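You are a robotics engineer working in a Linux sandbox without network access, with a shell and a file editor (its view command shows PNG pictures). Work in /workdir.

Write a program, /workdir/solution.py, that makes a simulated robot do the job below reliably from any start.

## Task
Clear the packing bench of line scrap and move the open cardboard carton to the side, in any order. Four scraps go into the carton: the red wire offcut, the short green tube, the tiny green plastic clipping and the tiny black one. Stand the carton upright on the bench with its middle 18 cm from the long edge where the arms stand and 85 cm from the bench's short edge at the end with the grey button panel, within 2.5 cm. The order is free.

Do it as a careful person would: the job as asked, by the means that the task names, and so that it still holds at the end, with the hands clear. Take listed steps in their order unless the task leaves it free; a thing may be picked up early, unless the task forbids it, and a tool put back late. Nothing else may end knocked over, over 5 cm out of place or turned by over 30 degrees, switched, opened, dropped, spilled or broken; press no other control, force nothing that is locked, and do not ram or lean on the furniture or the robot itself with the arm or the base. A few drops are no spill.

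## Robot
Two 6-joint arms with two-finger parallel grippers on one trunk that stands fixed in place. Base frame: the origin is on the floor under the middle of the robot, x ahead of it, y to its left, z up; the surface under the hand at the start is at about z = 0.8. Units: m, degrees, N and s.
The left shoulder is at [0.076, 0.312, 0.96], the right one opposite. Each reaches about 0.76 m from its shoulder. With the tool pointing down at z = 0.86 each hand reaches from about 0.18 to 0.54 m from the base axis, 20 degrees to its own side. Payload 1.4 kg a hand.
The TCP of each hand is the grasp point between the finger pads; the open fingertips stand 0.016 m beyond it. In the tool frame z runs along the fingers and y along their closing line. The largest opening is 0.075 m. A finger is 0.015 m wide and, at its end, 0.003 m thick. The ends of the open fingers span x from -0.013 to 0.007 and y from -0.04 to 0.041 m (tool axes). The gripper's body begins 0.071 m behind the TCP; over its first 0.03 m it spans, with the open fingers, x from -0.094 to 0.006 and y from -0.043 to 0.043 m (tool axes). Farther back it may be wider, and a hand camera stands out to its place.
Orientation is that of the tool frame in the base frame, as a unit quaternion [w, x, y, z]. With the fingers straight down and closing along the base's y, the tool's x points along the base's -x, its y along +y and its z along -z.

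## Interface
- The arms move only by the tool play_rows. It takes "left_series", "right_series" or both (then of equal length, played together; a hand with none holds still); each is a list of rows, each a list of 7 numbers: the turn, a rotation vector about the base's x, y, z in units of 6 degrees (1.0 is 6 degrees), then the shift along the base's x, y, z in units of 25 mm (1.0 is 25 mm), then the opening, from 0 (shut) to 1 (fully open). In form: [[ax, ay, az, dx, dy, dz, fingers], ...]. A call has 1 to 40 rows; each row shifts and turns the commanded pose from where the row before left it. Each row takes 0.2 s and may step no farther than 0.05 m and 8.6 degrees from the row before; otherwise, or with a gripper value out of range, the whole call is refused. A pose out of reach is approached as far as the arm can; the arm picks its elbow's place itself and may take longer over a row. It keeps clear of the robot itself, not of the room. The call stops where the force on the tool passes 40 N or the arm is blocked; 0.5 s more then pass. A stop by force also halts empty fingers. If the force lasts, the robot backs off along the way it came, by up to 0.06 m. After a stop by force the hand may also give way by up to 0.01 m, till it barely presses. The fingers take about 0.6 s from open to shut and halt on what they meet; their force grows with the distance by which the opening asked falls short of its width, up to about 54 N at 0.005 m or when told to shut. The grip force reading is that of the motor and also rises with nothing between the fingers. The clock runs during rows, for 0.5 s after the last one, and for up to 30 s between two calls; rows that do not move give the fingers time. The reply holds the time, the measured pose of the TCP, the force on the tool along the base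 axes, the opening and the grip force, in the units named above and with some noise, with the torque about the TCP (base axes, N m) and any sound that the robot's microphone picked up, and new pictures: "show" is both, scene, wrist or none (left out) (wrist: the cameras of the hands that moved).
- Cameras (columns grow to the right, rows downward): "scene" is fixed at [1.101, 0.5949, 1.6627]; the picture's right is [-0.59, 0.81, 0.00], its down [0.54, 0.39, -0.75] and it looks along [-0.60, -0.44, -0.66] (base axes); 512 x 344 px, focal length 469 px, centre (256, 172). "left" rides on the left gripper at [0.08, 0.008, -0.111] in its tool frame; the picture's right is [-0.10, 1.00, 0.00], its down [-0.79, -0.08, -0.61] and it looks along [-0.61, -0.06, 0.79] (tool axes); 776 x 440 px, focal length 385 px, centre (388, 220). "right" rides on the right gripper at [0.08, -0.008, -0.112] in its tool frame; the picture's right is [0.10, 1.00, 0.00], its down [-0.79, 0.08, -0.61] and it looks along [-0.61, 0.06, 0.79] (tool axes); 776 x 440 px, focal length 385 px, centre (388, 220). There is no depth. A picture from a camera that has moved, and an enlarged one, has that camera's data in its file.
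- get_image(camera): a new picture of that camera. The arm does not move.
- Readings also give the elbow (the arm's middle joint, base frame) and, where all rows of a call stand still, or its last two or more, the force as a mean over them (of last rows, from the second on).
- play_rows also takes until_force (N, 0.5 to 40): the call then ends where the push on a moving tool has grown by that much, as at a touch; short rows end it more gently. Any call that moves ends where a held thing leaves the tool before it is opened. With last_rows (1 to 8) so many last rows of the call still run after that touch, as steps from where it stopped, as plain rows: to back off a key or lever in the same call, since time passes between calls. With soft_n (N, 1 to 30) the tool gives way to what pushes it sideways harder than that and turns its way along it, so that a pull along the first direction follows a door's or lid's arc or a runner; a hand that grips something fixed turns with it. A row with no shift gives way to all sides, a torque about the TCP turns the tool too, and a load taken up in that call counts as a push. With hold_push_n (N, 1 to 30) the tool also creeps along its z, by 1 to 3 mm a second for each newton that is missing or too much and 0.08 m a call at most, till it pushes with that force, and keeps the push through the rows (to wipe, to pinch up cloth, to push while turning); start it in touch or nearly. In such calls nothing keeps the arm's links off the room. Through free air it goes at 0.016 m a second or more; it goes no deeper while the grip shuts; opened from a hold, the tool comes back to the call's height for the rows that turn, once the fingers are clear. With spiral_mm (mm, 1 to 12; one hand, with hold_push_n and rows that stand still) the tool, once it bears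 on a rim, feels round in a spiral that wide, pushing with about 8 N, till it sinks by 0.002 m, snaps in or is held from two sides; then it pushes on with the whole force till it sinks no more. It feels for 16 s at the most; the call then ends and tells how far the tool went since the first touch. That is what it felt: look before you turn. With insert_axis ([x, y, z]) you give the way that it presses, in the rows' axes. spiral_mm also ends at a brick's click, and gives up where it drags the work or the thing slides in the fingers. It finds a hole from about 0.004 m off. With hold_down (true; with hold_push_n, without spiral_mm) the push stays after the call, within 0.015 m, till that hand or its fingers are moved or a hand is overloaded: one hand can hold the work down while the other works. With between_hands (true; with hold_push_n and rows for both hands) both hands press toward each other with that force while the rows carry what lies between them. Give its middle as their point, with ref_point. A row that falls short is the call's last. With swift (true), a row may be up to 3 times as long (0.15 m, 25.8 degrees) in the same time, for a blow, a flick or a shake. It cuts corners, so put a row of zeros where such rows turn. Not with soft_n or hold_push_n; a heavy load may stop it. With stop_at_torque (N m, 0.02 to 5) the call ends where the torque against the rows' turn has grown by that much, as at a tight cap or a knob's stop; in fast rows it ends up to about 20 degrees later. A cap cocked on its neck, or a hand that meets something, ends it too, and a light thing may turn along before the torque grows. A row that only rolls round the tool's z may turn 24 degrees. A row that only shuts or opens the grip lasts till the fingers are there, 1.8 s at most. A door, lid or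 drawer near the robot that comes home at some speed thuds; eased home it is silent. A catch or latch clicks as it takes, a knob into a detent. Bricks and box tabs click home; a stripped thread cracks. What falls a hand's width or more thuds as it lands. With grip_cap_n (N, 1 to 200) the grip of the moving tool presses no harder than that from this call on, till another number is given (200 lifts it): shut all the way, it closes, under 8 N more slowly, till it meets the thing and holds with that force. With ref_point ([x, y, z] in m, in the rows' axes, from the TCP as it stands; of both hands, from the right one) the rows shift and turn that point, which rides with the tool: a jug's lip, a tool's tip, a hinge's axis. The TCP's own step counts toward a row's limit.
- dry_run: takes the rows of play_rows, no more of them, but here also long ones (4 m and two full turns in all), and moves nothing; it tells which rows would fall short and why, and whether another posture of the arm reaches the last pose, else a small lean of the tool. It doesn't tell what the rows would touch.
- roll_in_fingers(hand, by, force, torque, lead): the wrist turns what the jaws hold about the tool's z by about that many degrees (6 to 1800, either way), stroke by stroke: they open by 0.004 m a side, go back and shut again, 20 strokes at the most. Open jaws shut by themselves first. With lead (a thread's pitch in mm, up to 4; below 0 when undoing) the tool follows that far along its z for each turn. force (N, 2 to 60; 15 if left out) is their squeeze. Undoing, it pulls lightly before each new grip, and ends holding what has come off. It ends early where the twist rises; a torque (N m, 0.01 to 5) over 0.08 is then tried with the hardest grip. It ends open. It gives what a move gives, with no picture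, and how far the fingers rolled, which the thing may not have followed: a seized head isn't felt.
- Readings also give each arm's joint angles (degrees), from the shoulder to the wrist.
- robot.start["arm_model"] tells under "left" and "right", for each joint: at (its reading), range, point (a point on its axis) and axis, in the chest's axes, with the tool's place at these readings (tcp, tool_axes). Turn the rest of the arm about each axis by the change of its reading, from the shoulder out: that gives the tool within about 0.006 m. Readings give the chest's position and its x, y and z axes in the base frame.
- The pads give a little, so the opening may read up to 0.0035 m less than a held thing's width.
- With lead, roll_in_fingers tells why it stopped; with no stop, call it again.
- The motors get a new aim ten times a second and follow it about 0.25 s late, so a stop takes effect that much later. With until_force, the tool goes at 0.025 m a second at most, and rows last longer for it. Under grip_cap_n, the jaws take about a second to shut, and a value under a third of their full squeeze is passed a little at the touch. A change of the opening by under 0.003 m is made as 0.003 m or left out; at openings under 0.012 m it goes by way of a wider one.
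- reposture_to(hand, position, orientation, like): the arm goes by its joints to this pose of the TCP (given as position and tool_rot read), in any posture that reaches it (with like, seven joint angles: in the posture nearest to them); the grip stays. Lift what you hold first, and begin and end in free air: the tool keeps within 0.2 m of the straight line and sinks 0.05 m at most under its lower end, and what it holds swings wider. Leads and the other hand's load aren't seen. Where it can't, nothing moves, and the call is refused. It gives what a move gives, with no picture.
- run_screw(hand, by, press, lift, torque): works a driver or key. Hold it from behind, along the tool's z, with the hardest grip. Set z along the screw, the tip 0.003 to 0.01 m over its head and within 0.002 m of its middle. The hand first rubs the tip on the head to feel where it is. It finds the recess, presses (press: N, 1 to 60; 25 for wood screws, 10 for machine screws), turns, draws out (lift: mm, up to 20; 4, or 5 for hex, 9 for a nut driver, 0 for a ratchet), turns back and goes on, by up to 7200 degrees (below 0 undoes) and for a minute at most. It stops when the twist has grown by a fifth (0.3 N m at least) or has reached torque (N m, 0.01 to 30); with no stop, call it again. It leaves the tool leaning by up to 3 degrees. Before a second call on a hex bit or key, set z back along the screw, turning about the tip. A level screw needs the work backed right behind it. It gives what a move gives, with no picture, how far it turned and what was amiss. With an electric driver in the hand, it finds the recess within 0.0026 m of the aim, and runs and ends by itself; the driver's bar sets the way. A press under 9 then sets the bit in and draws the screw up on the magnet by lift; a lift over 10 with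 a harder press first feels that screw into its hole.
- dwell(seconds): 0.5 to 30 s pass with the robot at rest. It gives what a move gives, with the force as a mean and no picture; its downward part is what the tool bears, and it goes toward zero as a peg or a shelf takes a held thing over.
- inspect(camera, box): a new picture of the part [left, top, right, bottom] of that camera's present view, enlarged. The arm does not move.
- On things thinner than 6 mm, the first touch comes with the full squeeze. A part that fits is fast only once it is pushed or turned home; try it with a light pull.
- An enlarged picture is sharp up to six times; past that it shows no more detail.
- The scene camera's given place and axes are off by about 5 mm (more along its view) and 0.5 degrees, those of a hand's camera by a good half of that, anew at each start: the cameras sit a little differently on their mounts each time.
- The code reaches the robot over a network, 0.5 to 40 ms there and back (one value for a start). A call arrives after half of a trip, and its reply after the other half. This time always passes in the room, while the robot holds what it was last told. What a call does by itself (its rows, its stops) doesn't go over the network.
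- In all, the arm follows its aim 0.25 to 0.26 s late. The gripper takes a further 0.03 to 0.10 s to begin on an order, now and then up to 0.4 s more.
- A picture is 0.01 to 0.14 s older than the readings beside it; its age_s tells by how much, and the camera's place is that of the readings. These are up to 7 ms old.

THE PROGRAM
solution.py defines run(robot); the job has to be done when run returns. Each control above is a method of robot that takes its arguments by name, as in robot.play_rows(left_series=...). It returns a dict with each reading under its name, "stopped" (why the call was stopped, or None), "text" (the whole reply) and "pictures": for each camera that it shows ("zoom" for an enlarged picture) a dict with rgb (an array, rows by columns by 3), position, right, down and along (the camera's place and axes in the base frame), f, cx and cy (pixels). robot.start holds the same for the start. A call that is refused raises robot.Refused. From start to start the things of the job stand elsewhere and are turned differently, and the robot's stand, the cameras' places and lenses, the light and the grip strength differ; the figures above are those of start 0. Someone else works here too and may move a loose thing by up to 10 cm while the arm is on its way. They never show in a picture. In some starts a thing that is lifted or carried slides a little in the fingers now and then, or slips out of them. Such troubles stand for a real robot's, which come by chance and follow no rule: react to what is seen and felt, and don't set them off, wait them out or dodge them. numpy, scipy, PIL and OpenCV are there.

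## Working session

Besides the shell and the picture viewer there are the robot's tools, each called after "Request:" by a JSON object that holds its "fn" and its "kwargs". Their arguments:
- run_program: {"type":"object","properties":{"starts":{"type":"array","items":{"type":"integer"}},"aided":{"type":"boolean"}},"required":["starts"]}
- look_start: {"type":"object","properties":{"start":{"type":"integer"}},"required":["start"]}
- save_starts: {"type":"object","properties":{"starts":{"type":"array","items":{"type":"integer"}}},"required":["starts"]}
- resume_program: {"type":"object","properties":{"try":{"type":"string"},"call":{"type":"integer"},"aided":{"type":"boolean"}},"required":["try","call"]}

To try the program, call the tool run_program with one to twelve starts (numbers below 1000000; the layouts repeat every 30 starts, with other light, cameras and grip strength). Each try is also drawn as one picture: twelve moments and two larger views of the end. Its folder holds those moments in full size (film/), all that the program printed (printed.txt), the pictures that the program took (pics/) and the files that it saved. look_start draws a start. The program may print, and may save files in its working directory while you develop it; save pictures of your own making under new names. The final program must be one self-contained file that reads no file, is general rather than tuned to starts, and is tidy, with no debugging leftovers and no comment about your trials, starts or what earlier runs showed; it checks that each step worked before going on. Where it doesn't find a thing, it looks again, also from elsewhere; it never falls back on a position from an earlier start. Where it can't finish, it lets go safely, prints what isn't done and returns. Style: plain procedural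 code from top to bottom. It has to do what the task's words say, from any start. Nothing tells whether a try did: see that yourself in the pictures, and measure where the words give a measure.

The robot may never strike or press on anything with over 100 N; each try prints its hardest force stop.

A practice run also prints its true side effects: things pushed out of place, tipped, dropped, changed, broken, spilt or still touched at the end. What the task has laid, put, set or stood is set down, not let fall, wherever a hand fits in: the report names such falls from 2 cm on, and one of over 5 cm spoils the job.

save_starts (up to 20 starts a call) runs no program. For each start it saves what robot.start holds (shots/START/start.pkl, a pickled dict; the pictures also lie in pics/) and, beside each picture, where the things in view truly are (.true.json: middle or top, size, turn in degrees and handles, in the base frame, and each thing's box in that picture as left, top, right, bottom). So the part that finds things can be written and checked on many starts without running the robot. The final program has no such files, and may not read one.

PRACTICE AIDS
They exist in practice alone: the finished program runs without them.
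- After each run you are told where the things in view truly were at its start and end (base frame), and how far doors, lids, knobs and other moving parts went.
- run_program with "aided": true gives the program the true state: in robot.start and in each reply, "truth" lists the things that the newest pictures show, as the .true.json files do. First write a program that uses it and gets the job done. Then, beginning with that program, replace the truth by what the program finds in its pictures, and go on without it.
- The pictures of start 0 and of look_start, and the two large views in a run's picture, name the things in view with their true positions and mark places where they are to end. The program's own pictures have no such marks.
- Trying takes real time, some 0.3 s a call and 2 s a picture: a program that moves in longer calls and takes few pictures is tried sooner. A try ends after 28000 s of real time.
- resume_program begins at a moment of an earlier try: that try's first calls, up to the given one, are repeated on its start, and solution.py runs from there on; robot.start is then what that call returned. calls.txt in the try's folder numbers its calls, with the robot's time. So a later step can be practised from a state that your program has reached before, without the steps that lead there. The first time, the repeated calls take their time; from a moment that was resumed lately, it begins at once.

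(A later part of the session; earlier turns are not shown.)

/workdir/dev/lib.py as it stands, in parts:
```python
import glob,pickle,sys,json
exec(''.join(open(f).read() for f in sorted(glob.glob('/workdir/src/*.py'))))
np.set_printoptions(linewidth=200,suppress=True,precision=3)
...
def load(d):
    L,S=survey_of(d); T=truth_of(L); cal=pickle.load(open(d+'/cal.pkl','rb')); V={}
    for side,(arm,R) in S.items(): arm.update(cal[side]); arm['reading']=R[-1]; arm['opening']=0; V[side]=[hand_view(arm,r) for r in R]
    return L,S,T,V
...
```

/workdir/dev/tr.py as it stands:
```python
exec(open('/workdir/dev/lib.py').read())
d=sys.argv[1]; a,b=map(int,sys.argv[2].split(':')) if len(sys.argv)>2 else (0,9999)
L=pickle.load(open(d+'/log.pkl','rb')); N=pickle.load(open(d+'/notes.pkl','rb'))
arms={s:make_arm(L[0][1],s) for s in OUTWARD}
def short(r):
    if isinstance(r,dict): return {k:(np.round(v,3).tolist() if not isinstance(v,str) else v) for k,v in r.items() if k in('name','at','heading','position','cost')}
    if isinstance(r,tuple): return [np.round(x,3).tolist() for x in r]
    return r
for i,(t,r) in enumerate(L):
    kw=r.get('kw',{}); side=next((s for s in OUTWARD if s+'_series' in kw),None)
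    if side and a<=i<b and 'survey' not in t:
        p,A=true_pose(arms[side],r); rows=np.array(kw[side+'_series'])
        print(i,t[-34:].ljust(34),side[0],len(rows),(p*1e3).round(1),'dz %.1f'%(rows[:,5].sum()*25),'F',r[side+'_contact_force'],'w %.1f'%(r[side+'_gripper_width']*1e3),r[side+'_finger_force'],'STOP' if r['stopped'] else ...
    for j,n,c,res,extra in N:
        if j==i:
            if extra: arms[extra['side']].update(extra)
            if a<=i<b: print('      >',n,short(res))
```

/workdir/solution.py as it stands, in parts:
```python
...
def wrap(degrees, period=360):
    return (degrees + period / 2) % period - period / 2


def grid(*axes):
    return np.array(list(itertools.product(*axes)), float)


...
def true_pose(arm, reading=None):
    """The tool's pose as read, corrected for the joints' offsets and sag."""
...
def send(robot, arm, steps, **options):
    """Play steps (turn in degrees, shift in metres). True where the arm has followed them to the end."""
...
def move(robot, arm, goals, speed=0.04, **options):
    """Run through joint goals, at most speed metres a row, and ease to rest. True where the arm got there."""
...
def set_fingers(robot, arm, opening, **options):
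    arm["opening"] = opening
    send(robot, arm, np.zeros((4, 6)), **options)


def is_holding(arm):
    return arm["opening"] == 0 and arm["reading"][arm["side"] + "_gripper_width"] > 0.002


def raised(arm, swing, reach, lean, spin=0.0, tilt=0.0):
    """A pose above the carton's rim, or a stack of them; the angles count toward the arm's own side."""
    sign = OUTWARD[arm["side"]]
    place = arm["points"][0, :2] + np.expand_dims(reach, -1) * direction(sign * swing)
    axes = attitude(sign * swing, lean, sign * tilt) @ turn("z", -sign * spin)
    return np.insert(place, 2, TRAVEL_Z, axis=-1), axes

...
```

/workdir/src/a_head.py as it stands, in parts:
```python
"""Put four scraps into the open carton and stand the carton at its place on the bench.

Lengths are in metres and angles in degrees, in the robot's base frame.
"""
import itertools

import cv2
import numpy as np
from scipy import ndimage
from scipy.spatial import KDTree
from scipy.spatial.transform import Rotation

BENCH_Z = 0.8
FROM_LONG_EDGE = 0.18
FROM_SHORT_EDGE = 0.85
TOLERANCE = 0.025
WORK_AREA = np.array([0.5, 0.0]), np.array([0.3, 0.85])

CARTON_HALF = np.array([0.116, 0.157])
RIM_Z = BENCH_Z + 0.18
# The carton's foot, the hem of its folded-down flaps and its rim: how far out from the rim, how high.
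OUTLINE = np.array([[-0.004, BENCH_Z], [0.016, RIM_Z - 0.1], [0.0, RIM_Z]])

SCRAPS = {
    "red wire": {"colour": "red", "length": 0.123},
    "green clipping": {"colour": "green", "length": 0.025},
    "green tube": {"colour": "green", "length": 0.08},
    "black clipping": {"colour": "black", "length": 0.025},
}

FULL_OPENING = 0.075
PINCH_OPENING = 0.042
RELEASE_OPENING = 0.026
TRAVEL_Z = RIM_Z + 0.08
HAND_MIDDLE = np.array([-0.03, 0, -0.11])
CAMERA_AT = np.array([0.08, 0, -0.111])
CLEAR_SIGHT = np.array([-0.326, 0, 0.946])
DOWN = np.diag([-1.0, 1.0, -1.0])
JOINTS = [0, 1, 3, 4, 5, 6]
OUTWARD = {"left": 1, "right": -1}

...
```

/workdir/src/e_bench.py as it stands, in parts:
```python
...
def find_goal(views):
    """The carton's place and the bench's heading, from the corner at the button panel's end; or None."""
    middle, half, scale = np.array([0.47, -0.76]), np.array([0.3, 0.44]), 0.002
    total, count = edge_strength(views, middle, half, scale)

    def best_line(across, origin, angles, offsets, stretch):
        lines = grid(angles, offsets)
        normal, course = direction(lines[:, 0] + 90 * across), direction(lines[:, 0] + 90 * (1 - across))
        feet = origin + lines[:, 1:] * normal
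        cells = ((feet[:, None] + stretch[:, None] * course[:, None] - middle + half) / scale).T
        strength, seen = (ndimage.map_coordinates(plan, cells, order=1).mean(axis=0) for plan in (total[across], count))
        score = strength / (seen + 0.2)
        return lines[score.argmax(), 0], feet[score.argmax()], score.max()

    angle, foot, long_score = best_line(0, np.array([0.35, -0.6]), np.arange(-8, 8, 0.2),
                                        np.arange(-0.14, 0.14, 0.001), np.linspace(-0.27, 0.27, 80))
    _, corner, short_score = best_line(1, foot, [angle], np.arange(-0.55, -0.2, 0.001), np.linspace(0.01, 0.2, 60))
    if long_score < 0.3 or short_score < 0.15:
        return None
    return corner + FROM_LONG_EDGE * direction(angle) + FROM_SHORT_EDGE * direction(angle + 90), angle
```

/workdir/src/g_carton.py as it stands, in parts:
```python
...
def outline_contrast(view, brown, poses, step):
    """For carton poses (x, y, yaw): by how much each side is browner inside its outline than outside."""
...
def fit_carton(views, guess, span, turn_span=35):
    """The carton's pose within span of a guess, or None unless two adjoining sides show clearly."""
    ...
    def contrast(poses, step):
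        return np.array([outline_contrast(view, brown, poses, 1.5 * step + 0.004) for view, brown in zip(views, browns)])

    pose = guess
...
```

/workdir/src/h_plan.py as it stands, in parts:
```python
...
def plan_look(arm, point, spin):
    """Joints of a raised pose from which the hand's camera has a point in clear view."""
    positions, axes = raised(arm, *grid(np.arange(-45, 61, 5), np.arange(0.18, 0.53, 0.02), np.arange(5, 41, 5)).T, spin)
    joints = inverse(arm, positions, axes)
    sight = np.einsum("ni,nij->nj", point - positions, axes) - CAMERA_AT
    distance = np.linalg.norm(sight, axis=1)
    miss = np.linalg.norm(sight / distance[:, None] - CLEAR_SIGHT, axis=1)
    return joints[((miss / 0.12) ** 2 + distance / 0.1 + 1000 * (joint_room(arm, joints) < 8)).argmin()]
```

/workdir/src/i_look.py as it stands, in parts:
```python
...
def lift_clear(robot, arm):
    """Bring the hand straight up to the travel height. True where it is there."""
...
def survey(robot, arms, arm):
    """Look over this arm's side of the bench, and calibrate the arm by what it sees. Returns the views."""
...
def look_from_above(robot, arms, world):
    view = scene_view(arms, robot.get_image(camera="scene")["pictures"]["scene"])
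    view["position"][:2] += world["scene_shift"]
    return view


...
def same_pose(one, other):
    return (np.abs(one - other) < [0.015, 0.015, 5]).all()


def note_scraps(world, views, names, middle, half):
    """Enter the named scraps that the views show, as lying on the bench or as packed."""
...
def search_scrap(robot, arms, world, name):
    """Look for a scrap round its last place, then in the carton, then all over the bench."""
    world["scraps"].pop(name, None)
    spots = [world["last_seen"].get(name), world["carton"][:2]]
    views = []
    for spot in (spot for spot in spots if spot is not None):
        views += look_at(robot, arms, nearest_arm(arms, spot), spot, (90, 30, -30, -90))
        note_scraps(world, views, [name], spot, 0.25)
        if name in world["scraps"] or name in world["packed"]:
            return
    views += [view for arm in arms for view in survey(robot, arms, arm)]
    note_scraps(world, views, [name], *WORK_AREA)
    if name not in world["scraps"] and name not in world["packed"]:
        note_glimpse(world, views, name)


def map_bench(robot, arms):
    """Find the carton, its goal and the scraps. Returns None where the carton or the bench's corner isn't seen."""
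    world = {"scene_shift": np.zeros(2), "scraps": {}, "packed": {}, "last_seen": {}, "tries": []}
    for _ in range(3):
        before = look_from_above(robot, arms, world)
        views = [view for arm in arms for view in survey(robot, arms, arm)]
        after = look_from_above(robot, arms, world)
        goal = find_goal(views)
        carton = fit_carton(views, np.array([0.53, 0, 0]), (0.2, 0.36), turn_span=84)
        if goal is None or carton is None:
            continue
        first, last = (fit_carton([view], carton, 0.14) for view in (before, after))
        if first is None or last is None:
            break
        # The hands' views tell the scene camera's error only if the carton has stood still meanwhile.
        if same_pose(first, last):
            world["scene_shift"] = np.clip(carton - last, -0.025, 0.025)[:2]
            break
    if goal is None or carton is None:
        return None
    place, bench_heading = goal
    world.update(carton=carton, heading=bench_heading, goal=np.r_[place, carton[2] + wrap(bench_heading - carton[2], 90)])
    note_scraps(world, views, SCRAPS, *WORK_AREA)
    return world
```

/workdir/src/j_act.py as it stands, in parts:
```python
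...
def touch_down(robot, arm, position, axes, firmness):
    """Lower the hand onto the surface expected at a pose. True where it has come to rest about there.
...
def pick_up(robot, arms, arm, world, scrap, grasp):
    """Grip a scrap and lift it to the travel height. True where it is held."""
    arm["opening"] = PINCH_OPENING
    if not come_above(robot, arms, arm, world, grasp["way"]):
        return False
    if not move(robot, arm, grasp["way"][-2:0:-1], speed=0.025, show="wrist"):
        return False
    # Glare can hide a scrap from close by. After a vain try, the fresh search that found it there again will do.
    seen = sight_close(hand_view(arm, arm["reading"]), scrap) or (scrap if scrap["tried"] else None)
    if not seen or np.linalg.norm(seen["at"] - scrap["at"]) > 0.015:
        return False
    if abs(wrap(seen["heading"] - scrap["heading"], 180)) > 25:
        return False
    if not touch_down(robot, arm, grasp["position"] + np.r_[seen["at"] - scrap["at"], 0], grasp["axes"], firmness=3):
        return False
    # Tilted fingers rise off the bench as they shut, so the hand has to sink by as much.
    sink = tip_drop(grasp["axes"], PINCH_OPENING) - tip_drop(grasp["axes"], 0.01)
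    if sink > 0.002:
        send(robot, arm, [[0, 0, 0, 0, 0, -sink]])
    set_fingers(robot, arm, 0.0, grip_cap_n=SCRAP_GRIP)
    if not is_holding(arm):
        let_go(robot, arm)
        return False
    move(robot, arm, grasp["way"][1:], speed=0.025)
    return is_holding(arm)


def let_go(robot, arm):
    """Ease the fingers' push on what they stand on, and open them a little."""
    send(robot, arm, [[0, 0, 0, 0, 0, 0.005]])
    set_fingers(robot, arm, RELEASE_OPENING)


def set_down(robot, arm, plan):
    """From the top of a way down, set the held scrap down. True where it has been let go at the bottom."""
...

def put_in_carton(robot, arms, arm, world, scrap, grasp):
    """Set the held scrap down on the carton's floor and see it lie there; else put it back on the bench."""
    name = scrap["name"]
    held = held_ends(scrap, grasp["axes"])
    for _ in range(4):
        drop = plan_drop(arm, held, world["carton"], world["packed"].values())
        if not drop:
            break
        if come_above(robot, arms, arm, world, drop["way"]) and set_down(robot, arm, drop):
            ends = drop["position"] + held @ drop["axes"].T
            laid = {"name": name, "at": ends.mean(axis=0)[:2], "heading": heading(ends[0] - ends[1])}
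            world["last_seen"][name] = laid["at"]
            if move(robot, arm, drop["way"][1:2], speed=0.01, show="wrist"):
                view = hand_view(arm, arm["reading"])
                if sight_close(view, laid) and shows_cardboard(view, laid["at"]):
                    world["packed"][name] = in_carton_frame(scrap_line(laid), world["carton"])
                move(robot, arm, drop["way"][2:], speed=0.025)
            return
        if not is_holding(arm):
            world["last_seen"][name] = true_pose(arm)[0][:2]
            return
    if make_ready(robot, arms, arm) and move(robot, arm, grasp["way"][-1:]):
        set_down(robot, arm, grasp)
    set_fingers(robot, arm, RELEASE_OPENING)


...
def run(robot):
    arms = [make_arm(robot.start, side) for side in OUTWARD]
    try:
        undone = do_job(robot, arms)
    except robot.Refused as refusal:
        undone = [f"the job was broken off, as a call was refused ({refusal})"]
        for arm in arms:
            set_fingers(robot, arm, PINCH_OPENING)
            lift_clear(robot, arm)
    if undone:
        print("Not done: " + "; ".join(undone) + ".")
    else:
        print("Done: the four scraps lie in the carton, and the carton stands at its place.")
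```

```bash
cd /workdir && python3 - <<'EOF'
def sub(path, old, new):
    s=open(path).read(); assert s.count(old)==1,(path,old,s.count(old)); open(path,'w').write(s.replace(old,new))
open('src/a_head.py','w').write('''"""Put four scraps into the open carton and stand the carton at its place on the bench.

Each arm first looks over its side of the bench. The same pictures calibrate the arm and show the bench's
corner, the carton and the scraps. Each scrap is then pinched and set down on the carton's floor, and the
carton is slid by its wall, first to where an arm reaches into it and last to its place.

Lengths are in metres and angles in degrees, in the robot's base frame.
"""
import itertools

import cv2
import numpy as np
from scipy import ndimage
from scipy.spatial import KDTree
from scipy.spatial.transform import Rotation

BENCH_Z = 0.8
FROM_LONG_EDGE = 0.18
FROM_SHORT_EDGE = 0.85
TOLERANCE = 0.025

# The areas (middle, half size) that are searched. The button panel's end of the bench is on the robot's right.
SCRAP_AREA = np.array([0.5, 0.0]), np.array([0.3, 0.85])
CARTON_AREA = np.array([0.53, 0.0]), np.array([0.2, 0.36])
CORNER_AREA = np.array([0.47, -0.76]), np.array([0.3, 0.44])

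CARTON_HALF = np.array([0.116, 0.157])
RIM_Z = BENCH_Z + 0.18
TRAVEL_Z = RIM_Z + 0.08
# The carton's foot, the hem of its folded-down flaps and its rim: how far out from the rim, how high.
OUTLINE = np.array([[-0.004, BENCH_Z], [0.016, RIM_Z - 0.1], [0.0, RIM_Z]])

SCRAPS = {
    "red wire": {"colour": "red", "length": 0.123},
    "green clipping": {"colour": "green", "length": 0.025},
    "green tube": {"colour": "green", "length": 0.08},
    "black clipping": {"colour": "black", "length": 0.025},
}

FULL_OPENING = 0.075
PINCH_OPENING = 0.042
RELEASE_OPENING = 0.026
CARTON_GRIP = 20
SCRAP_GRIP = 35

# In the tool frame: the hand's middle, its camera, and a line of sight that passes the fingers.
HAND_MIDDLE = np.array([-0.03, 0, -0.11])
CAMERA_AT = np.array([0.08, 0, -0.111])
CLEAR_SIGHT = np.array([-0.326, 0, 0.946])

DOWN = np.diag([-1.0, 1.0, -1.0])
OUTWARD = {"left": 1, "right": -1}
# The six of the seven joint readings that move.
JOINTS = [0, 1, 3, 4, 5, 6]
JOINT_MARGIN = 4
LEAST_ELBOW_BEND = 18
LEAST_GAP = 0.008

# Raised poses (swing, reach, lean, spin, tilt) from which a hand sees its side of the bench.
PARKED = (40, 0.2, 26, 0, 0)
SURVEY = [(-35, 0.22, 26, 0, 0), (-25, 0.36, 26, -50, 10), (0, 0.26, 26, -40, -15), (5, 0.18, 26, 0, 0),
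          (-15, 0.34, 24, 60, -10), (-10, 0.36, 24, 105, 10), (20, 0.4, 26, 80, 0), (45, 0.46, 32, 60, -10),
          (45, 0.46, 30, 10, 0), (55, 0.45, 30, -50, 10), (45, 0.4, 26, -105, -10), (45, 0.3, 26, -45, -10), PARKED]
''')
sub('src/e_bench.py','middle, half, scale = np.array([0.47, -0.76]), np.array([0.3, 0.44]), 0.002','middle, half = CORNER_AREA\n    scale = 0.002')
sub('src/g_carton.py','''        return np.array([outline_contrast(view, brown, poses, 1.5 * step + 0.004) for view, brown in zip(views, browns)])
''','''        band = 1.5 * step + 0.004
        return np.array([outline_contrast(view, brown, poses, band) for view, brown in zip(views, browns)])
''')
sub('src/h_plan.py','''    positions, axes = raised(arm, *grid(np.arange(-45, 61, 5), np.arange(0.18, 0.53, 0.02), np.arange(5, 41, 5)).T, spin)
''','''    swing, reach, lean = grid(np.arange(-45, 61, 5), np.arange(0.18, 0.53, 0.02), np.arange(5, 41, 5)).T
    positions, axes = raised(arm, swing, reach, lean, spin)
''')
sub('src/i_look.py','note_scraps(world, views, [name], *WORK_AREA)','note_scraps(world, views, [name], *SCRAP_AREA)')
s=open('src/i_look.py').read()
i=s.index('def map_bench')
s=s[:i]+'''def map_bench(robot, arms):
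    """Find the carton, its goal and the scraps. Returns None where the carton or the bench's corner isn't seen."""
    world = {"scene_shift": np.zeros(2), "scraps": {}, "packed": {}, "last_seen": {}, "tries": []}
    middle, half = CARTON_AREA
    for _ in range(3):
        before = look_from_above(robot, arms, world)
        views = [view for arm in arms for view in survey(robot, arms, arm)]
        after = look_from_above(robot, arms, world)
        goal = find_goal(views) if views else None
        carton = fit_carton(views, np.r_[middle, 0], half, turn_span=84) if goal else None
        if carton is None:
            continue
        first, last = (fit_carton([view], carton, 0.14) for view in (before, after))
        if first is None or last is None:
            break
        # The hands' views tell the scene camera's error only if the carton has stood still meanwhile.
        if same_pose(first, last):
            world["scene_shift"] = np.clip(carton - last, -0.025, 0.025)[:2]
            break
    if carton is None:
        return None
    place, world["heading"] = goal
    world["carton"] = carton
    world["goal"] = np.r_[place, carton[2] + wrap(world["heading"] - carton[2], 90)]
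    note_scraps(world, views, SCRAPS, *SCRAP_AREA)
    return world
'''
open('src/i_look.py','w').write(s)
sub('src/j_act.py','''    # Glare can hide a scrap from close by. After a vain try, the fresh search that found it there again will do.
''','''    # Glare can hide a scrap from close by, so it is enough that a second search has found it at the same spot.
''')
sub('src/j_act.py','''    if not touch_down(robot, arm, grasp["position"] + np.r_[seen["at"] - scrap["at"], 0], grasp["axes"], firmness=3):
''','''    position = grasp["position"] + np.r_[seen["at"] - scrap["at"], 0]
    if not touch_down(robot, arm, position, grasp["axes"], firmness=3):
''')
sub('src/j_act.py','''def put_in_carton(''','''def give_up_hold(robot, arm):
    """Lower whatever the hand still holds till it rests, let go of it and raise the hand."""
    if is_holding(arm):
        rows = max(1, int((true_pose(arm)[0][2] - BENCH_Z) / 0.005))
        send(robot, arm, [[0, 0, 0, 0, 0, -0.005]] * rows, until_force=10)
        let_go(robot, arm)
    lift_clear(robot, arm)


def put_in_carton(''')
sub('src/j_act.py','''        set_down(robot, arm, grasp)
    set_fingers(robot, arm, RELEASE_OPENING)
''','''        set_down(robot, arm, grasp)
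    give_up_hold(robot, arm)
''')
sub('src/j_act.py','''            set_fingers(robot, arm, PINCH_OPENING)
            lift_clear(robot, arm)
''','''            give_up_hold(robot, arm)
''')
# two blank lines before each section, one file end
import glob,re
for f in sorted(glob.glob('src/*.py')):
    s=open(f).read().strip('\n')+'\n'
    open(f,'w').write(s if f.endswith('a_head.py') else '\n\n'+s)
EOF
cat src/*.py > final.py; awk 'length>120{print FILENAME": "FNR": "length}' final.py; python3 -m pyflakes final.py 2>&1 | head; python3 -m pycodestyle --max-line-length=120 final.py 2>&1 | head; grep -n "WORK_AREA" -r src dev | head
# a test of the giving-up path: refuse in the middle of a carry
cat src/*.py dev/harness.py > solution.py; cat >> solution.py <<'EOF'
def put_in_carton(robot, arms, arm, world, scrap, grasp):
    robot.play_rows(left_series=[[0,0,0,9,9,9,0]])
EOF
```

```text
python3.13: No module named pyflakes
python3.13: No module named pycodestyle
dev/t13.py:8:    w={'carton':c,'heading':h,'goal':np.r_[g,h],'scraps':{},'packed':{}}; note_scraps(w,views,SCRAPS,*WORK_AREA)
dev/t25.py:14:stage('scraps',lambda:note_scraps(w,views,SCRAPS,*WORK_AREA))
```

Request:
{"fn": "run_program", "kwargs": {"starts": [81,82], "aided": true}}

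```text
start 81: the simulator could not run this start; take another

start 82: the program ran to its end; ended at 161 s after 61 calls; force stops 0; side effects: none; picture: runs/015_start82/film.png
truly, at the start (base frame, m): red wire offcut middle [0.342, 0.532, 0.804], turned 155.0 degrees; open cardboard box middle [0.469, 0.238, 0.89], turned -90.0 degrees; plastic clipping middle [0.502, 0.535, 0.803], turned -91.0 degrees; packing bench top [0.68, 0.075, 0.8], turned -90.0 degrees; green tube offcut middle [0.417, -0.404, 0.804], turned -167.0 degrees; plastic clipping middle [0.581, -0.411, 0.803], turned -143.0 degrees; pen middle [0.58, 0.55, 0.805], turned -96.0 degrees; shipping label middle [0.59, -0.59, 0.801], turned -85.0 degrees; packing tape roll middle [0.61, 0.75, 0.824], turned -90.0 degrees; marker pen middle [0.65, 0.53, 0.809], turned -82.0 degrees; shipping label middle [0.68, -0.58, 0.801], turned -94.0 degrees
truly, at the end (base frame, m): red wire offcut middle [0.332, 0.525, 0.804], turned 156.0 degrees; open cardboard box middle [0.403, -0.053, 0.89], turned -90.0 degrees; plastic clipping middle [0.502, 0.535, 0.803], turned -91.0 degrees; packing bench top [0.68, 0.075, 0.8], turned -90.0 degrees; green tube offcut middle [0.417, -0.404, 0.804], turned -167.0 degrees; plastic clipping middle [0.581, -0.411, 0.803], turned -143.0 degrees; pen middle [0.58, 0.55, 0.805], turned -96.0 degrees; marker pen middle [0.65, 0.53, 0.809], turned -82.0 degrees; packing tape roll middle [0.61, 0.75, 0.824], turned -90.0 degrees
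truly, parts that move: barcode scanner trigger turns from 0 (shut) to 12 (open) degrees: -0 at the start, -0 to -0 on the way, -0 at the end; tare key slides from 0 (shut) to 2 (open) mm: -0 at the start, -0 to -0 on the way, -0 at the end
Not done: the job was broken off, as a call was refused (row 1 steps farther than a row can; nothing moved).
```

```bash
cd /workdir && python3 dev/tr.py runs/015_start82 54:62 | sed 's/  */ /g'; python3 - <<'EOF'
import ast,builtins,re
src=open('/workdir/final.py').read(); t=ast.parse(src)
defs=[n.name for n in t.body if isinstance(n,ast.FunctionDef)]+[x.id for n in t.body if isinstance(n,ast.Assign) for x in n.targets]
print('unused:',[d for d in defs if len(re.findall(r'\b'+d+r'\b',src))<2])
print(len(src.splitlines()),'lines; truth' , 'truth' in src, 'open(' in src)
EOF
cp final.py solution.py
```

```text
54 job/pack_scrap/pick_up/set_fingers l 4 [340.2 538.4 817.9] dz 0.0 F [-3.4, -2.4, 7.4] w 6.5 48.5 
55 do_job/pack_scrap/pick_up/move l 15 [ 332.5 533.3 1053.9] dz 257.0 F [0.8, 1.2, -1.3] w 6.5 49.1 
56 give_up_hold l 40 [328.9 531.1 864.5] dz -200.0 F [-0.4, 0.5, 2.2] w 6.5 48.1 
57 give_up_hold l 10 [330. 533. 821.1] dz -50.0 F [0.2, 0.3, 5.9] w 6.5 48.8 
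58 give_up_hold/let_go l 1 [330.1 532.9 821.4] dz 5.0 F [-0.9, -1.0, 2.0] w 6.5 48.7 
59 give_up_hold/let_go/set_fingers l 4 [330.2 532.6 821.3] dz 0.0 F [-0.4, 0.3, 2.3] w 26.5 0.1 
60 give_up_hold/lift_clear/move l 15 [ 330.4 531.4 1060.8] dz 245.0 F [-2.7, -3.4, -2.5] w 26.5 0.0 
unused: ['run']
1176 lines; truth False False
```

Request:
{"fn": "run_program", "kwargs": {"starts": [1003,1014,1025,1036,1047,1058,1069,1080,1091,1102,1113,1124], "aided": false}}

```text
start 1003: the program ran to its end; ended at 371 s after 184 calls; force stops 0; side effects: none; picture: runs/016_start1003/film.png
truly, at the start (base frame, m): red wire offcut middle [0.447, 0.349, 0.804], turned -32.0 degrees; open cardboard box middle [0.519, -0.067, 0.89], turned -90.0 degrees; plastic clipping middle [0.544, 0.209, 0.803], turned 33.0 degrees; green tube offcut middle [0.458, -0.45, 0.804], turned 52.0 degrees; plastic clipping middle [0.387, -0.436, 0.803], turned 178.0 degrees; pen middle [0.63, 0.45, 0.805], turned -96.0 degrees
truly, at the end (base frame, m): red wire offcut middle [0.502, -0.23, 0.81], turned -90.0 degrees; open cardboard box middle [0.492, -0.203, 0.89], turned -90.0 degrees; plastic clipping middle [0.529, -0.204, 0.809], turned -84.0 degrees; green tube offcut middle [0.465, -0.198, 0.81], turned 74.0 degrees
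truly, parts that move: barcode scanner trigger turns from 0 (shut) to 12 (open) degrees: -0 at the start, -0 to -0 on the way, -0 at the end; tare key slides from 0 (shut) to 2 (open) mm: -0 at the start, -0 to -0 on the way, -0 at the end
Done: the four scraps lie in the carton, and the carton stands at its place.

start 1014: the program ran to its end; ended at 339 s after 168 calls; force stops 0; side effects: none; picture: runs/016_start1014/film.png
truly, at the start (base frame, m): red wire offcut middle [0.425, 0.472, 0.804], turned -53.0 degrees; open cardboard box middle [0.459, 0.08, 0.89], turned -90.0 degrees; plastic clipping middle [0.677, 0.386, 0.803], turned -174.0 degrees; packing bench top [0.73, 0.025, 0.8], turned -90.0 degrees; green tube offcut middle [0.539, -0.447, 0.804], turned -169.0 degrees; plastic clipping middle [0.471, -0.462, 0.803], turned -32.0 degrees; pen middle [0.63, 0.5, 0.805], turned -96.0 degrees; marker pen middle [0.7, 0.48, 0.809], turned -82.0 degrees; packing tape roll middle [0.66, 0.7, 0.824], turned -90.0 degrees; shipping label middle [0.64, -0.64, 0.801], turned -85.0 degrees
truly, at the end (base frame, m): red wire offcut middle [0.458, -0.148, 0.81], turned 65.0 degrees; open cardboard box middle [0.495, -0.157, 0.89], turned -90.0 degrees; plastic clipping middle [0.498, -0.186, 0.809], turned 111.0 degrees; packing bench top [0.73, 0.025, 0.8], turned -90.0 degrees; green tube offcut middle [0.53, -0.128, 0.81], turned -106.0 degrees
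truly, parts that move: barcode scanner trigger turns from 0 (shut) to 12 (open) degrees: -0 at the start, -0 to -0 on the way, -0 at the end; tare key slides from 0 (shut) to 2 (open) mm: -0 at the start, -0 to -0 on the way, -0 at the end
Done: the four scraps lie in the carton, and the carton stands at its place.

start 1025: the program ran to its end; ended at 343 s after 173 calls; force stops 0; side effects: none; picture: runs/016_start1025/film.png
truly, at the start (base frame, m): red wire offcut middle [0.38, 0.352, 0.804], turned -22.0 degrees; open cardboard box middle [0.567, -0.053, 0.89], turned -90.0 degrees; plastic clipping middle [0.533, 0.263, 0.803], turned 157.0 degrees; packing bench top [0.73, -0.025, 0.8], turned -90.0 degrees; green tube offcut middle [0.561, -0.478, 0.804], turned 103.0 degrees; pen middle [0.63, 0.45, 0.805], turned -96.0 degrees; packing tape roll middle [0.66, 0.65, 0.824], turned -90.0 degrees
truly, at the end (base frame, m): red wire offcut middle [0.507, -0.201, 0.81], turned -60.0 degrees; open cardboard box middle [0.494, -0.2, 0.89], turned -90.0 degrees; plastic clipping middle [0.47, -0.229, 0.809], turned 97.0 degrees; packing bench top [0.73, -0.025, 0.8], turned -90.0 degrees
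truly, parts that move: barcode scanner trigger turns from 0 (shut) to 12 (open) degrees: -0 at the start, -0 to -0 on the way, -0 at the end; tare key slides from 0 (shut) to 2 (open) mm: -0 at the start, -0 to -0 on the way, -0 at the end
Done: the four scraps lie in the carton, and the carton stands at its place.

start 1036: the program ran to its end; ended at 345 s after 170 calls; force stops 0; side effects: none; picture: runs/016_start1036/film.png
truly, at the start (base frame, m): red wire offcut middle [0.594, 0.44, 0.804], turned -103.0 degrees; open cardboard box middle [0.478, 0.047, 0.89], turned -90.0 degrees; plastic clipping middle [0.469, 0.371, 0.803], turned -32.0 degrees; packing bench top [0.78, 0.075, 0.8], turned -90.0 degrees; green tube offcut middle [0.59, -0.412, 0.804], turned 127.0 degrees; pen middle [0.68, 0.55, 0.805], turned -96.0 degrees; shipping label middle [0.69, -0.59, 0.801], turned -85.0 degrees
truly, at the end (base frame, m): red wire offcut middle [0.543, -0.127, 0.81], turned 105.0 degrees; open cardboard box middle [0.545, -0.097, 0.89], turned -90.0 degrees; plastic clipping middle [0.584, -0.072, 0.809], turned 66.0 degrees; packing bench top [0.78, 0.075, 0.8], turned -90.0 degrees; green tube offcut middle [0.598, -0.12, 0.81], turned 123.0 degrees
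truly, parts that move: tare key slides from 0 (shut) to 2 (open) mm: -0 at the start, -0 to -0 on the way, -0 at the end
Done: the four scraps lie in the carton, and the carton stands at its place.

start 1047: the program ran to its end; ended at 346 s after 172 calls; force stops 0; side effects: none; picture: runs/016_start1047/film.png
truly, at the start (base frame, m): red wire offcut middle [0.357, 0.5, 0.804], turned -123.0 degrees; open cardboard box middle [0.443, 0.134, 0.89], turned -90.0 degrees; plastic clipping middle [0.666, 0.36, 0.803], turned -148.0 degrees; packing bench top [0.73, 0.025, 0.8], turned -90.0 degrees; green tube offcut middle [0.478, -0.491, 0.804], turned 117.0 degrees; pen middle [0.63, 0.5, 0.805], turned -96.0 degrees; packing tape roll middle [0.66, 0.7, 0.824], turned -90.0 degrees; marker pen middle [0.7, 0.48, 0.809], turned -82.0 degrees; shipping label middle [0.64, -0.64, 0.801], turned -85.0 degrees
truly, at the end (base frame, m): red wire offcut middle [0.489, -0.178, 0.81], turned 92.0 degrees; open cardboard box middle [0.497, -0.155, 0.89], turned -90.0 degrees; plastic clipping middle [0.535, -0.129, 0.809], turned -126.0 degrees; packing bench top [0.73, 0.025, 0.8], turned -90.0 degrees
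truly, parts that move: barcode scanner trigger turns from 0 (shut) to 12 (open) degrees: -0 at the start, -0 to -0 on the way, -0 at the end; tare key slides from 0 (shut) to 2 (open) mm: -0 at the start, -0 to -0 on the way, -0 at the end
Done: the four scraps lie in the carton, and the carton stands at its place.

start 1058: the program ran to its end; ended at 336 s after 171 calls; force stops 0; side effects: none; picture: runs/016_start1058/film.png
truly, at the start (base frame, m): red wire offcut middle [0.353, 0.532, 0.804], turned -50.0 degrees; open cardboard box middle [0.518, 0.145, 0.89], turned -90.0 degrees; plastic clipping middle [0.532, 0.382, 0.803], turned -141.0 degrees; packing bench top [0.68, 0.075, 0.8], turned -90.0 degrees; green tube offcut middle [0.384, -0.36, 0.804], turned -45.0 degrees; plastic clipping middle [0.58, -0.317, 0.803], turned 39.0 degrees; pen middle [0.58, 0.55, 0.805], turned -96.0 degrees; marker pen middle [0.65, 0.53, 0.809], turned -82.0 degrees; shipping label middle [0.59, -0.59, 0.801], turned -85.0 degrees; shipping label middle [0.68, -0.58, 0.801], turned -94.0 degrees; small cardboard box middle [0.82, 0.48, 0.845], turned -93.0 degrees
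truly, at the end (base frame, m): red wire offcut middle [0.461, -0.109, 0.81], turned -64.0 degrees; open cardboard box middle [0.45, -0.108, 0.89], turned -90.0 degrees; plastic clipping middle [0.425, -0.139, 0.809], turned 100.0 degrees; packing bench top [0.68, 0.075, 0.8], turned -90.0 degrees
truly, parts that move: barcode scanner trigger turns from 0 (shut) to 12 (open) degrees: -0 at the start, -0 to -0 on the way, -0 at the end; tare key slides from 0 (shut) to 2 (open) mm: -0 at the start, -0 to -0 on the way, -0 at the end
Done: the four scraps lie in the carton, and the carton stands at its place.

start 1069: the program ran to its end; ended at 346 s after 176 calls; force stops 0; side effects: none; picture: runs/016_start1069/film.png
truly, at the start (base frame, m): red wire offcut middle [0.445, 0.459, 0.804], turned -136.0 degrees; open cardboard box middle [0.419, 0.021, 0.89], turned -90.0 degrees; plastic clipping middle [0.462, 0.318, 0.803], turned 77.0 degrees; green tube offcut middle [0.421, -0.5, 0.804], turned 91.0 degrees; plastic clipping middle [0.615, -0.5, 0.803], turned -122.0 degrees; pen middle [0.63, 0.5, 0.805], turned -96.0 degrees; marker pen middle [0.7, 0.48, 0.809], turned -82.0 degrees; packing tape roll middle [0.66, 0.7, 0.824], turned -90.0 degrees; shipping label middle [0.64, -0.64, 0.801], turned -85.0 degrees
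truly, at the end (base frame, m): red wire offcut middle [0.498, -0.173, 0.81], turned 98.0 degrees; open cardboard box middle [0.498, -0.153, 0.89], turned -90.0 degrees; plastic clipping middle [0.542, -0.155, 0.809], turned 106.0 degrees; green tube offcut middle [0.534, -0.093, 0.81], turned -60.0 degrees; plastic clipping middle [0.471, -0.149, 0.809], turned -98.0 degrees
truly, parts that move: barcode scanner trigger turns from 0 (shut) to 12 (open) degrees: -0 at the start, -0 to -0 on the way, -0 at the end; tare key slides from 0 (shut) to 2 (open) mm: -0 at the start, -0 to -0 on the way, -0 at the end
Done: the four scraps lie in the carton, and the carton stands at its place.

start 1080: the program ran to its end; ended at 378 s after 179 calls; force stops 0; side effects: none; picture: runs/016_start1080/film.png
truly, at the start (base frame, m): red wire offcut middle [0.358, 0.513, 0.804], turned 116.0 degrees; open cardboard box middle [0.618, 0.147, 0.89], turned -90.0 degrees; plastic clipping middle [0.616, 0.347, 0.803], turned 68.0 degrees; packing bench top [0.73, 0.025, 0.8], turned -90.0 degrees; green tube offcut middle [0.523, -0.526, 0.804], turned 110.0 degrees; pen middle [0.63, 0.5, 0.805], turned -96.0 degrees; shipping label middle [0.64, -0.64, 0.801], turned -85.0 degrees
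truly, at the end (base frame, m): red wire offcut middle [0.498, -0.182, 0.81], turned 96.0 degrees; open cardboard box middle [0.501, -0.151, 0.89], turned -90.0 degrees; plastic clipping middle [0.542, -0.121, 0.809], turned 56.0 degrees; packing bench top [0.73, 0.025, 0.8], turned -90.0 degrees; green tube offcut middle [0.472, -0.137, 0.81], turned -98.0 degrees; plastic clipping middle [0.547, -0.178, 0.809], turned -58.0 degrees
truly, parts that move: barcode scanner trigger turns from 0 (shut) to 12 (open) degrees: -0 at the start, -0 to -0 on the way, -0 at the end; tare key slides from 0 (shut) to 2 (open) mm: -0 at the start, -0 to -0 on the way, -0 at the end
Done: the four scraps lie in the carton, and the carton stands at its place.

start 1091: the program ran to its end; ended at 361 s after 177 calls; force stops 0; side effects: none; picture: runs/016_start1091/film.png
truly, at the start (base frame, m): red wire offcut middle [0.404, 0.457, 0.804], turned -115.0 degrees; open cardboard box middle [0.452, 0.114, 0.89], turned -90.0 degrees; plastic clipping middle [0.509, 0.408, 0.803], turned 52.0 degrees; packing bench top [0.73, 0.025, 0.8], turned -90.0 degrees; green tube offcut middle [0.464, -0.542, 0.804], turned -161.0 degrees; plastic clipping middle [0.544, -0.386, 0.803], turned 22.0 degrees; pen middle [0.63, 0.5, 0.805], turned -96.0 degrees; marker pen middle [0.7, 0.48, 0.809], turned -82.0 degrees; packing tape roll middle [0.66, 0.7, 0.824], turned -90.0 degrees; shipping label middle [0.64, -0.64, 0.801], turned -85.0 degrees
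truly, at the end (base frame, m): red wire offcut middle [0.474, -0.152, 0.81], turned -107.0 degrees; open cardboard box middle [0.496, -0.153, 0.89], turned -90.0 degrees; plastic clipping middle [0.531, -0.183, 0.809], turned -103.0 degrees
truly, parts that move: barcode scanner trigger turns from 0 (shut) to 12 (open) degrees: -0 at the start, -0 to -0 on the way, -0 at the end; tare key slides from 0 (shut) to 2 (open) mm: -0 at the start, -0 to -0 on the way, -0 at the end
Done: the four scraps lie in the carton, and the carton stands at its place.

start 1102: the program ran to its end; ended at 404 s after 188 calls; force stops 0; side effects: none; picture: runs/016_start1102/film.png
truly, at the start (base frame, m): red wire offcut middle [0.342, 0.532, 0.804], turned 155.0 degrees; open cardboard box middle [0.469, 0.238, 0.89], turned -90.0 degrees; plastic clipping middle [0.502, 0.535, 0.803], turned -91.0 degrees; packing bench top [0.68, 0.075, 0.8], turned -90.0 degrees; green tube offcut middle [0.417, -0.404, 0.804], turned -167.0 degrees; pen middle [0.58, 0.55, 0.805], turned -96.0 degrees; shipping label middle [0.59, -0.59, 0.801], turned -85.0 degrees; packing tape roll middle [0.61, 0.75, 0.824], turned -90.0 degrees; marker pen middle [0.65, 0.53, 0.809], turned -82.0 degrees; shipping label middle [0.68, -0.58, 0.801], turned -94.0 degrees
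truly, at the end (base frame, m): red wire offcut middle [0.434, -0.106, 0.81], turned 91.0 degrees; open cardboard box middle [0.437, -0.101, 0.89], turned -90.0 degrees; plastic clipping middle [0.474, -0.106, 0.809], turned 115.0 degrees; packing bench top [0.68, 0.075, 0.8], turned -90.0 degrees
truly, parts that move: barcode scanner trigger turns from 0 (shut) to 12 (open) degrees: -0 at the start, -0 to -0 on the way, -0 at the end; tare key slides from 0 (shut) to 2 (open) mm: -0 at the start, -0 to -0 on the way, -0 at the end
Done: the four scraps lie in the carton, and the carton stands at its place.

start 1113: the program ran to its end; ended at 379 s after 180 calls; force stops 0; side effects: none; picture: runs/016_start1113/film.png
truly, at the start (base frame, m): red wire offcut middle [0.534, 0.415, 0.804], turned -107.0 degrees; open cardboard box middle [0.574, 0.02, 0.89], turned -90.0 degrees; plastic clipping middle [0.558, 0.298, 0.803], turned -48.0 degrees; packing bench top [0.73, -0.025, 0.8], turned -90.0 degrees; green tube offcut middle [0.365, -0.553, 0.804], turned 60.0 degrees; plastic clipping middle [0.485, -0.459, 0.803], turned 143.0 degrees; pen middle [0.63, 0.45, 0.805], turned -96.0 degrees; packing tape roll middle [0.66, 0.65, 0.824], turned -90.0 degrees; marker pen middle [0.7, 0.43, 0.809], turned -82.0 degrees
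truly, at the end (base frame, m): red wire offcut middle [0.488, -0.229, 0.81], turned 94.0 degrees; open cardboard box middle [0.495, -0.2, 0.89], turned -90.0 degrees; plastic clipping middle [0.534, -0.169, 0.809], turned 58.0 degrees; packing bench top [0.73, -0.025, 0.8], turned -90.0 degrees; green tube offcut middle [0.443, -0.187, 0.81], turned -97.0 degrees; plastic clipping middle [0.538, -0.229, 0.809], turned 117.0 degrees
truly, parts that move: barcode scanner trigger turns from 0 (shut) to 12 (open) degrees: -0 at the start, -0 to -0 on the way, -0 at the end; tare key slides from 0 (shut) to 2 (open) mm: -0 at the start, -0 to -0 on the way, -0 at the end
Done: the four scraps lie in the carton, and the carton stands at its place.

start 1124: the program ran to its end; ended at 335 s after 165 calls; force stops 0; side effects: none; picture: runs/016_start1124/film.png
truly, at the start (base frame, m): red wire offcut middle [0.403, 0.359, 0.804], turned -2.0 degrees; open cardboard box middle [0.53, 0.019, 0.89], turned -90.0 degrees; plastic clipping middle [0.487, 0.514, 0.803], turned 179.0 degrees; green tube offcut middle [0.406, -0.361, 0.804], turned 11.0 degrees; plastic clipping middle [0.528, -0.544, 0.803], turned -9.0 degrees; pen middle [0.63, 0.5, 0.805], turned -96.0 degrees; marker pen middle [0.7, 0.48, 0.809], turned -82.0 degrees; shipping label middle [0.64, -0.64, 0.801], turned -85.0 degrees
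truly, at the end (base frame, m): red wire offcut middle [0.523, -0.126, 0.81], turned 62.0 degrees; open cardboard box middle [0.495, -0.155, 0.89], turned -89.0 degrees; packing bench top [0.73, 0.025, 0.8], turned -90.0 degrees; green tube offcut middle [0.498, -0.125, 0.81], turned 86.0 degrees
truly, parts that move: barcode scanner trigger turns from 0 (shut) to 12 (open) degrees: -0 at the start, -0 to -0 on the way, -0 at the end; tare key slides from 0 (shut) to 2 (open) mm: -0 at the start, -0 to -0 on the way, -0 at the end
Done: the four scraps lie in the carton, and the carton stands at its place.
```

```bash
cd /workdir; ls runs/016_start1124/pics | tail -12; tail -8 runs/016_start1124/calls.txt | cut -c1-200; cat > dev/t31.py <<'EOF'
# the last look into the carton: the picture that shows most of its floor, cropped
import glob,sys,json,numpy as np,cv2
from PIL import Image,ImageDraw
tiles=[]
for d in sorted(sum((glob.glob(p) for p in sys.argv[2:]),[])):
    fs=sorted(f for f in glob.glob(d+'/pics/*.png') if 'scene' not in f)[-int(sys.argv[1]):]
    for f in fs:
        im=Image.open(f).convert('RGB').crop((88,0,688,400)).resize((480,320),Image.LANCZOS)
        ImageDraw.Draw(im).text((4,4),d.split('start')[1]+' '+f.split('/')[-1],fill=(255,255,0)); tiles.append(im)
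cols=4; rows=-(-len(tiles)//cols); S=Image.new('RGB',(480*cols,320*rows))
for i,t in enumerate(tiles): S.paste(t,(480*(i%cols),320*(i//cols)))
S.save('view/ends.png')
EOF
python3 dev/t31.py 2 runs/016_start100* runs/016_start101* runs/016_start102* runs/016_start103* runs/016_start104* runs/016_start105*
```

```text
181_right.json
181_right.png
182_scene.json
182_scene.png
188_right.json
188_right.png
190_right.json
190_right.png
191_scene.json
191_scene.png
193_scene.json
193_scene.png
158 321.0 s play_rows
159 322.7 s play_rows
160 325.1 s play_rows
161 327.8 s play_rows
162 330.7 s play_rows
163 330.8 s get_image
164 334.5 s play_rows
165 334.5 s get_image
```

View /workdir/view/ends.png

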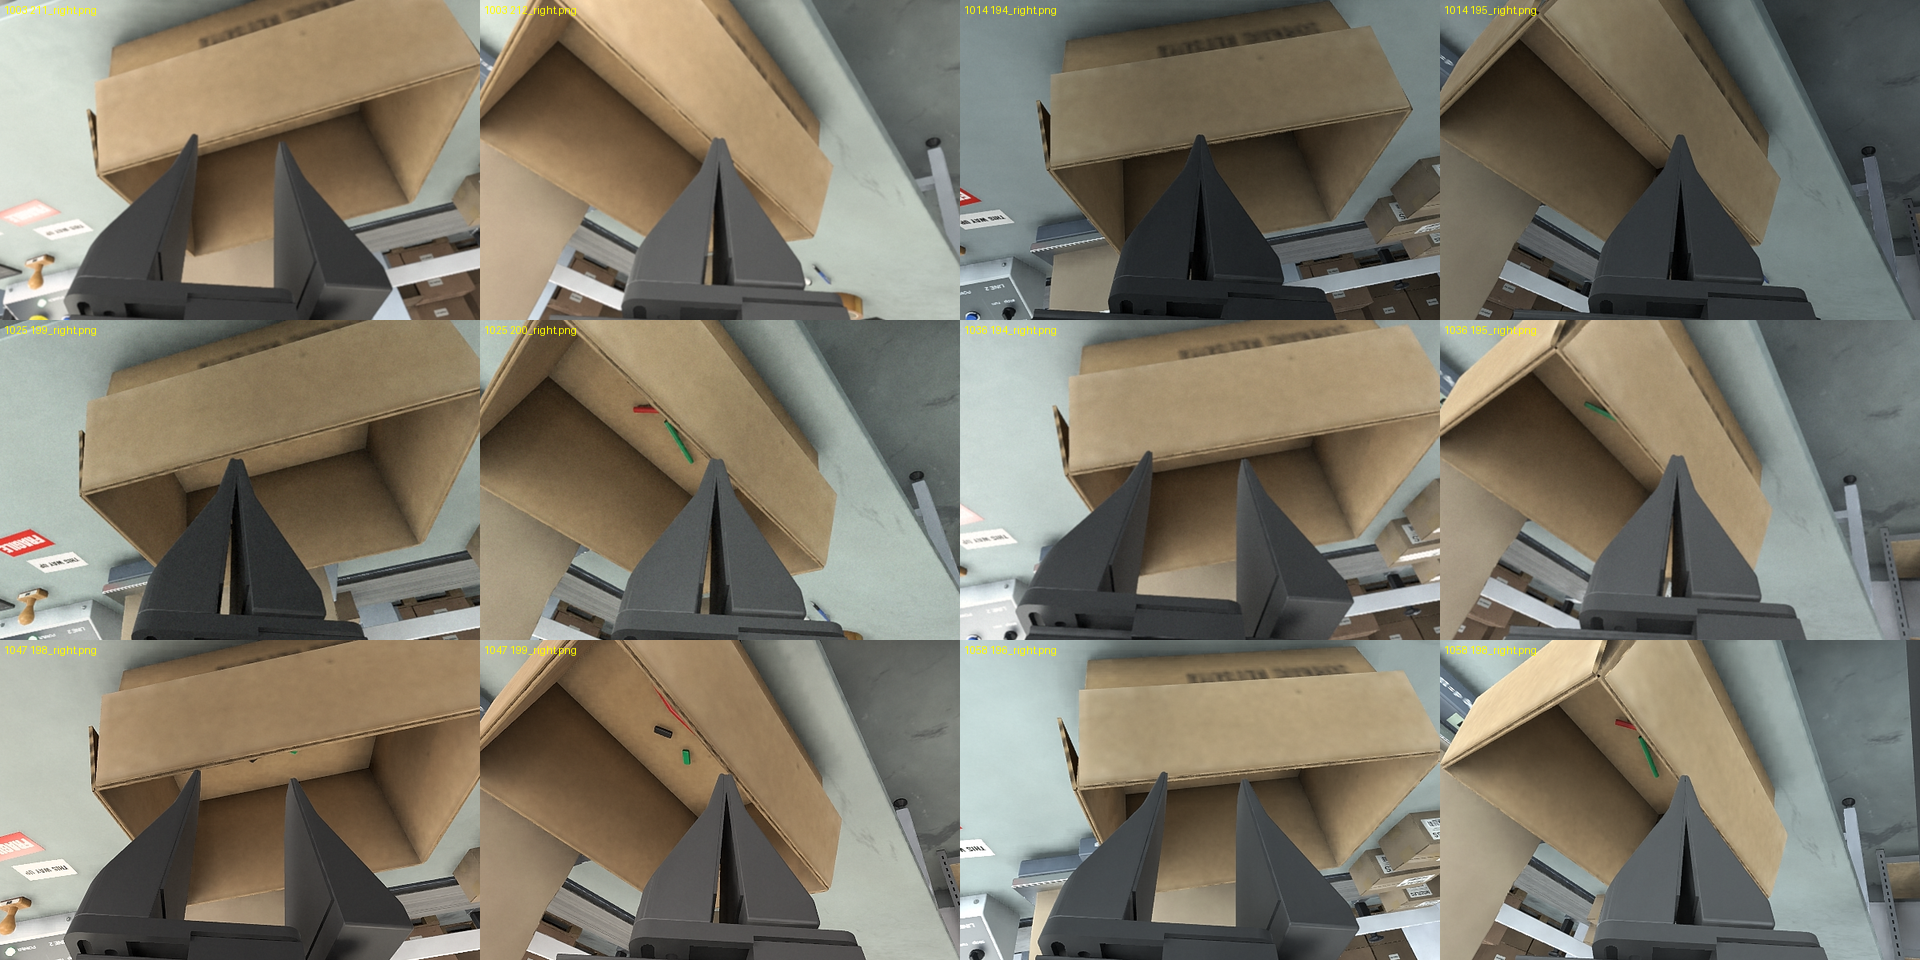

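```bash
cd /workdir && cat runs/016_start1124/pics/188_right.json | head -c 600; cat > dev/t31.py <<'EOF'
# the pictures over the carton before and after the last set-down
import glob,sys,json,numpy as np
from PIL import Image,ImageDraw
tiles=[]
for d in sorted(sum((glob.glob(p) for p in sys.argv[1:]),[])):
    fs=sorted(f for f in glob.glob(d+'/pics/*.png') if 'scene' not in f)
    def z(f):
        j=json.load(open(f[:-3]+'json')); return [v for k,v in j.items() if 'position' in k][0][2]
    k=max(i for i,f in enumerate(fs) if z(f)<1.05)
    for f in fs[k-1:k+1]:
        im=Image.open(f).convert('RGB').resize((494,280),Image.LANCZOS)
        ImageDraw.Draw(im).text((4,4),d.split('start')[1]+' '+f.split('/')[-1],fill=(255,255,0)); tiles.append(im)
cols=4; rows=-(-len(tiles)//cols); S=Image.new('RGB',(494*cols,280*rows))
for i,t in enumerate(tiles): S.paste(t,(494*(i%cols),280*(i//cols)))
S.save('view/ends.png')
EOF
python3 dev/t31.py 'runs/016*'
```

```text
{"position": [0.1507, -0.2188, 1.136], "right": [0.0785, 0.9751, 0.2075], "down": [0.5545, -0.2157, 0.8038], "along": [0.8285, 0.052, -0.5576], "f": 384.6, "cx": 388.0, "cy": 220.0, "age_s": 0.13}
```

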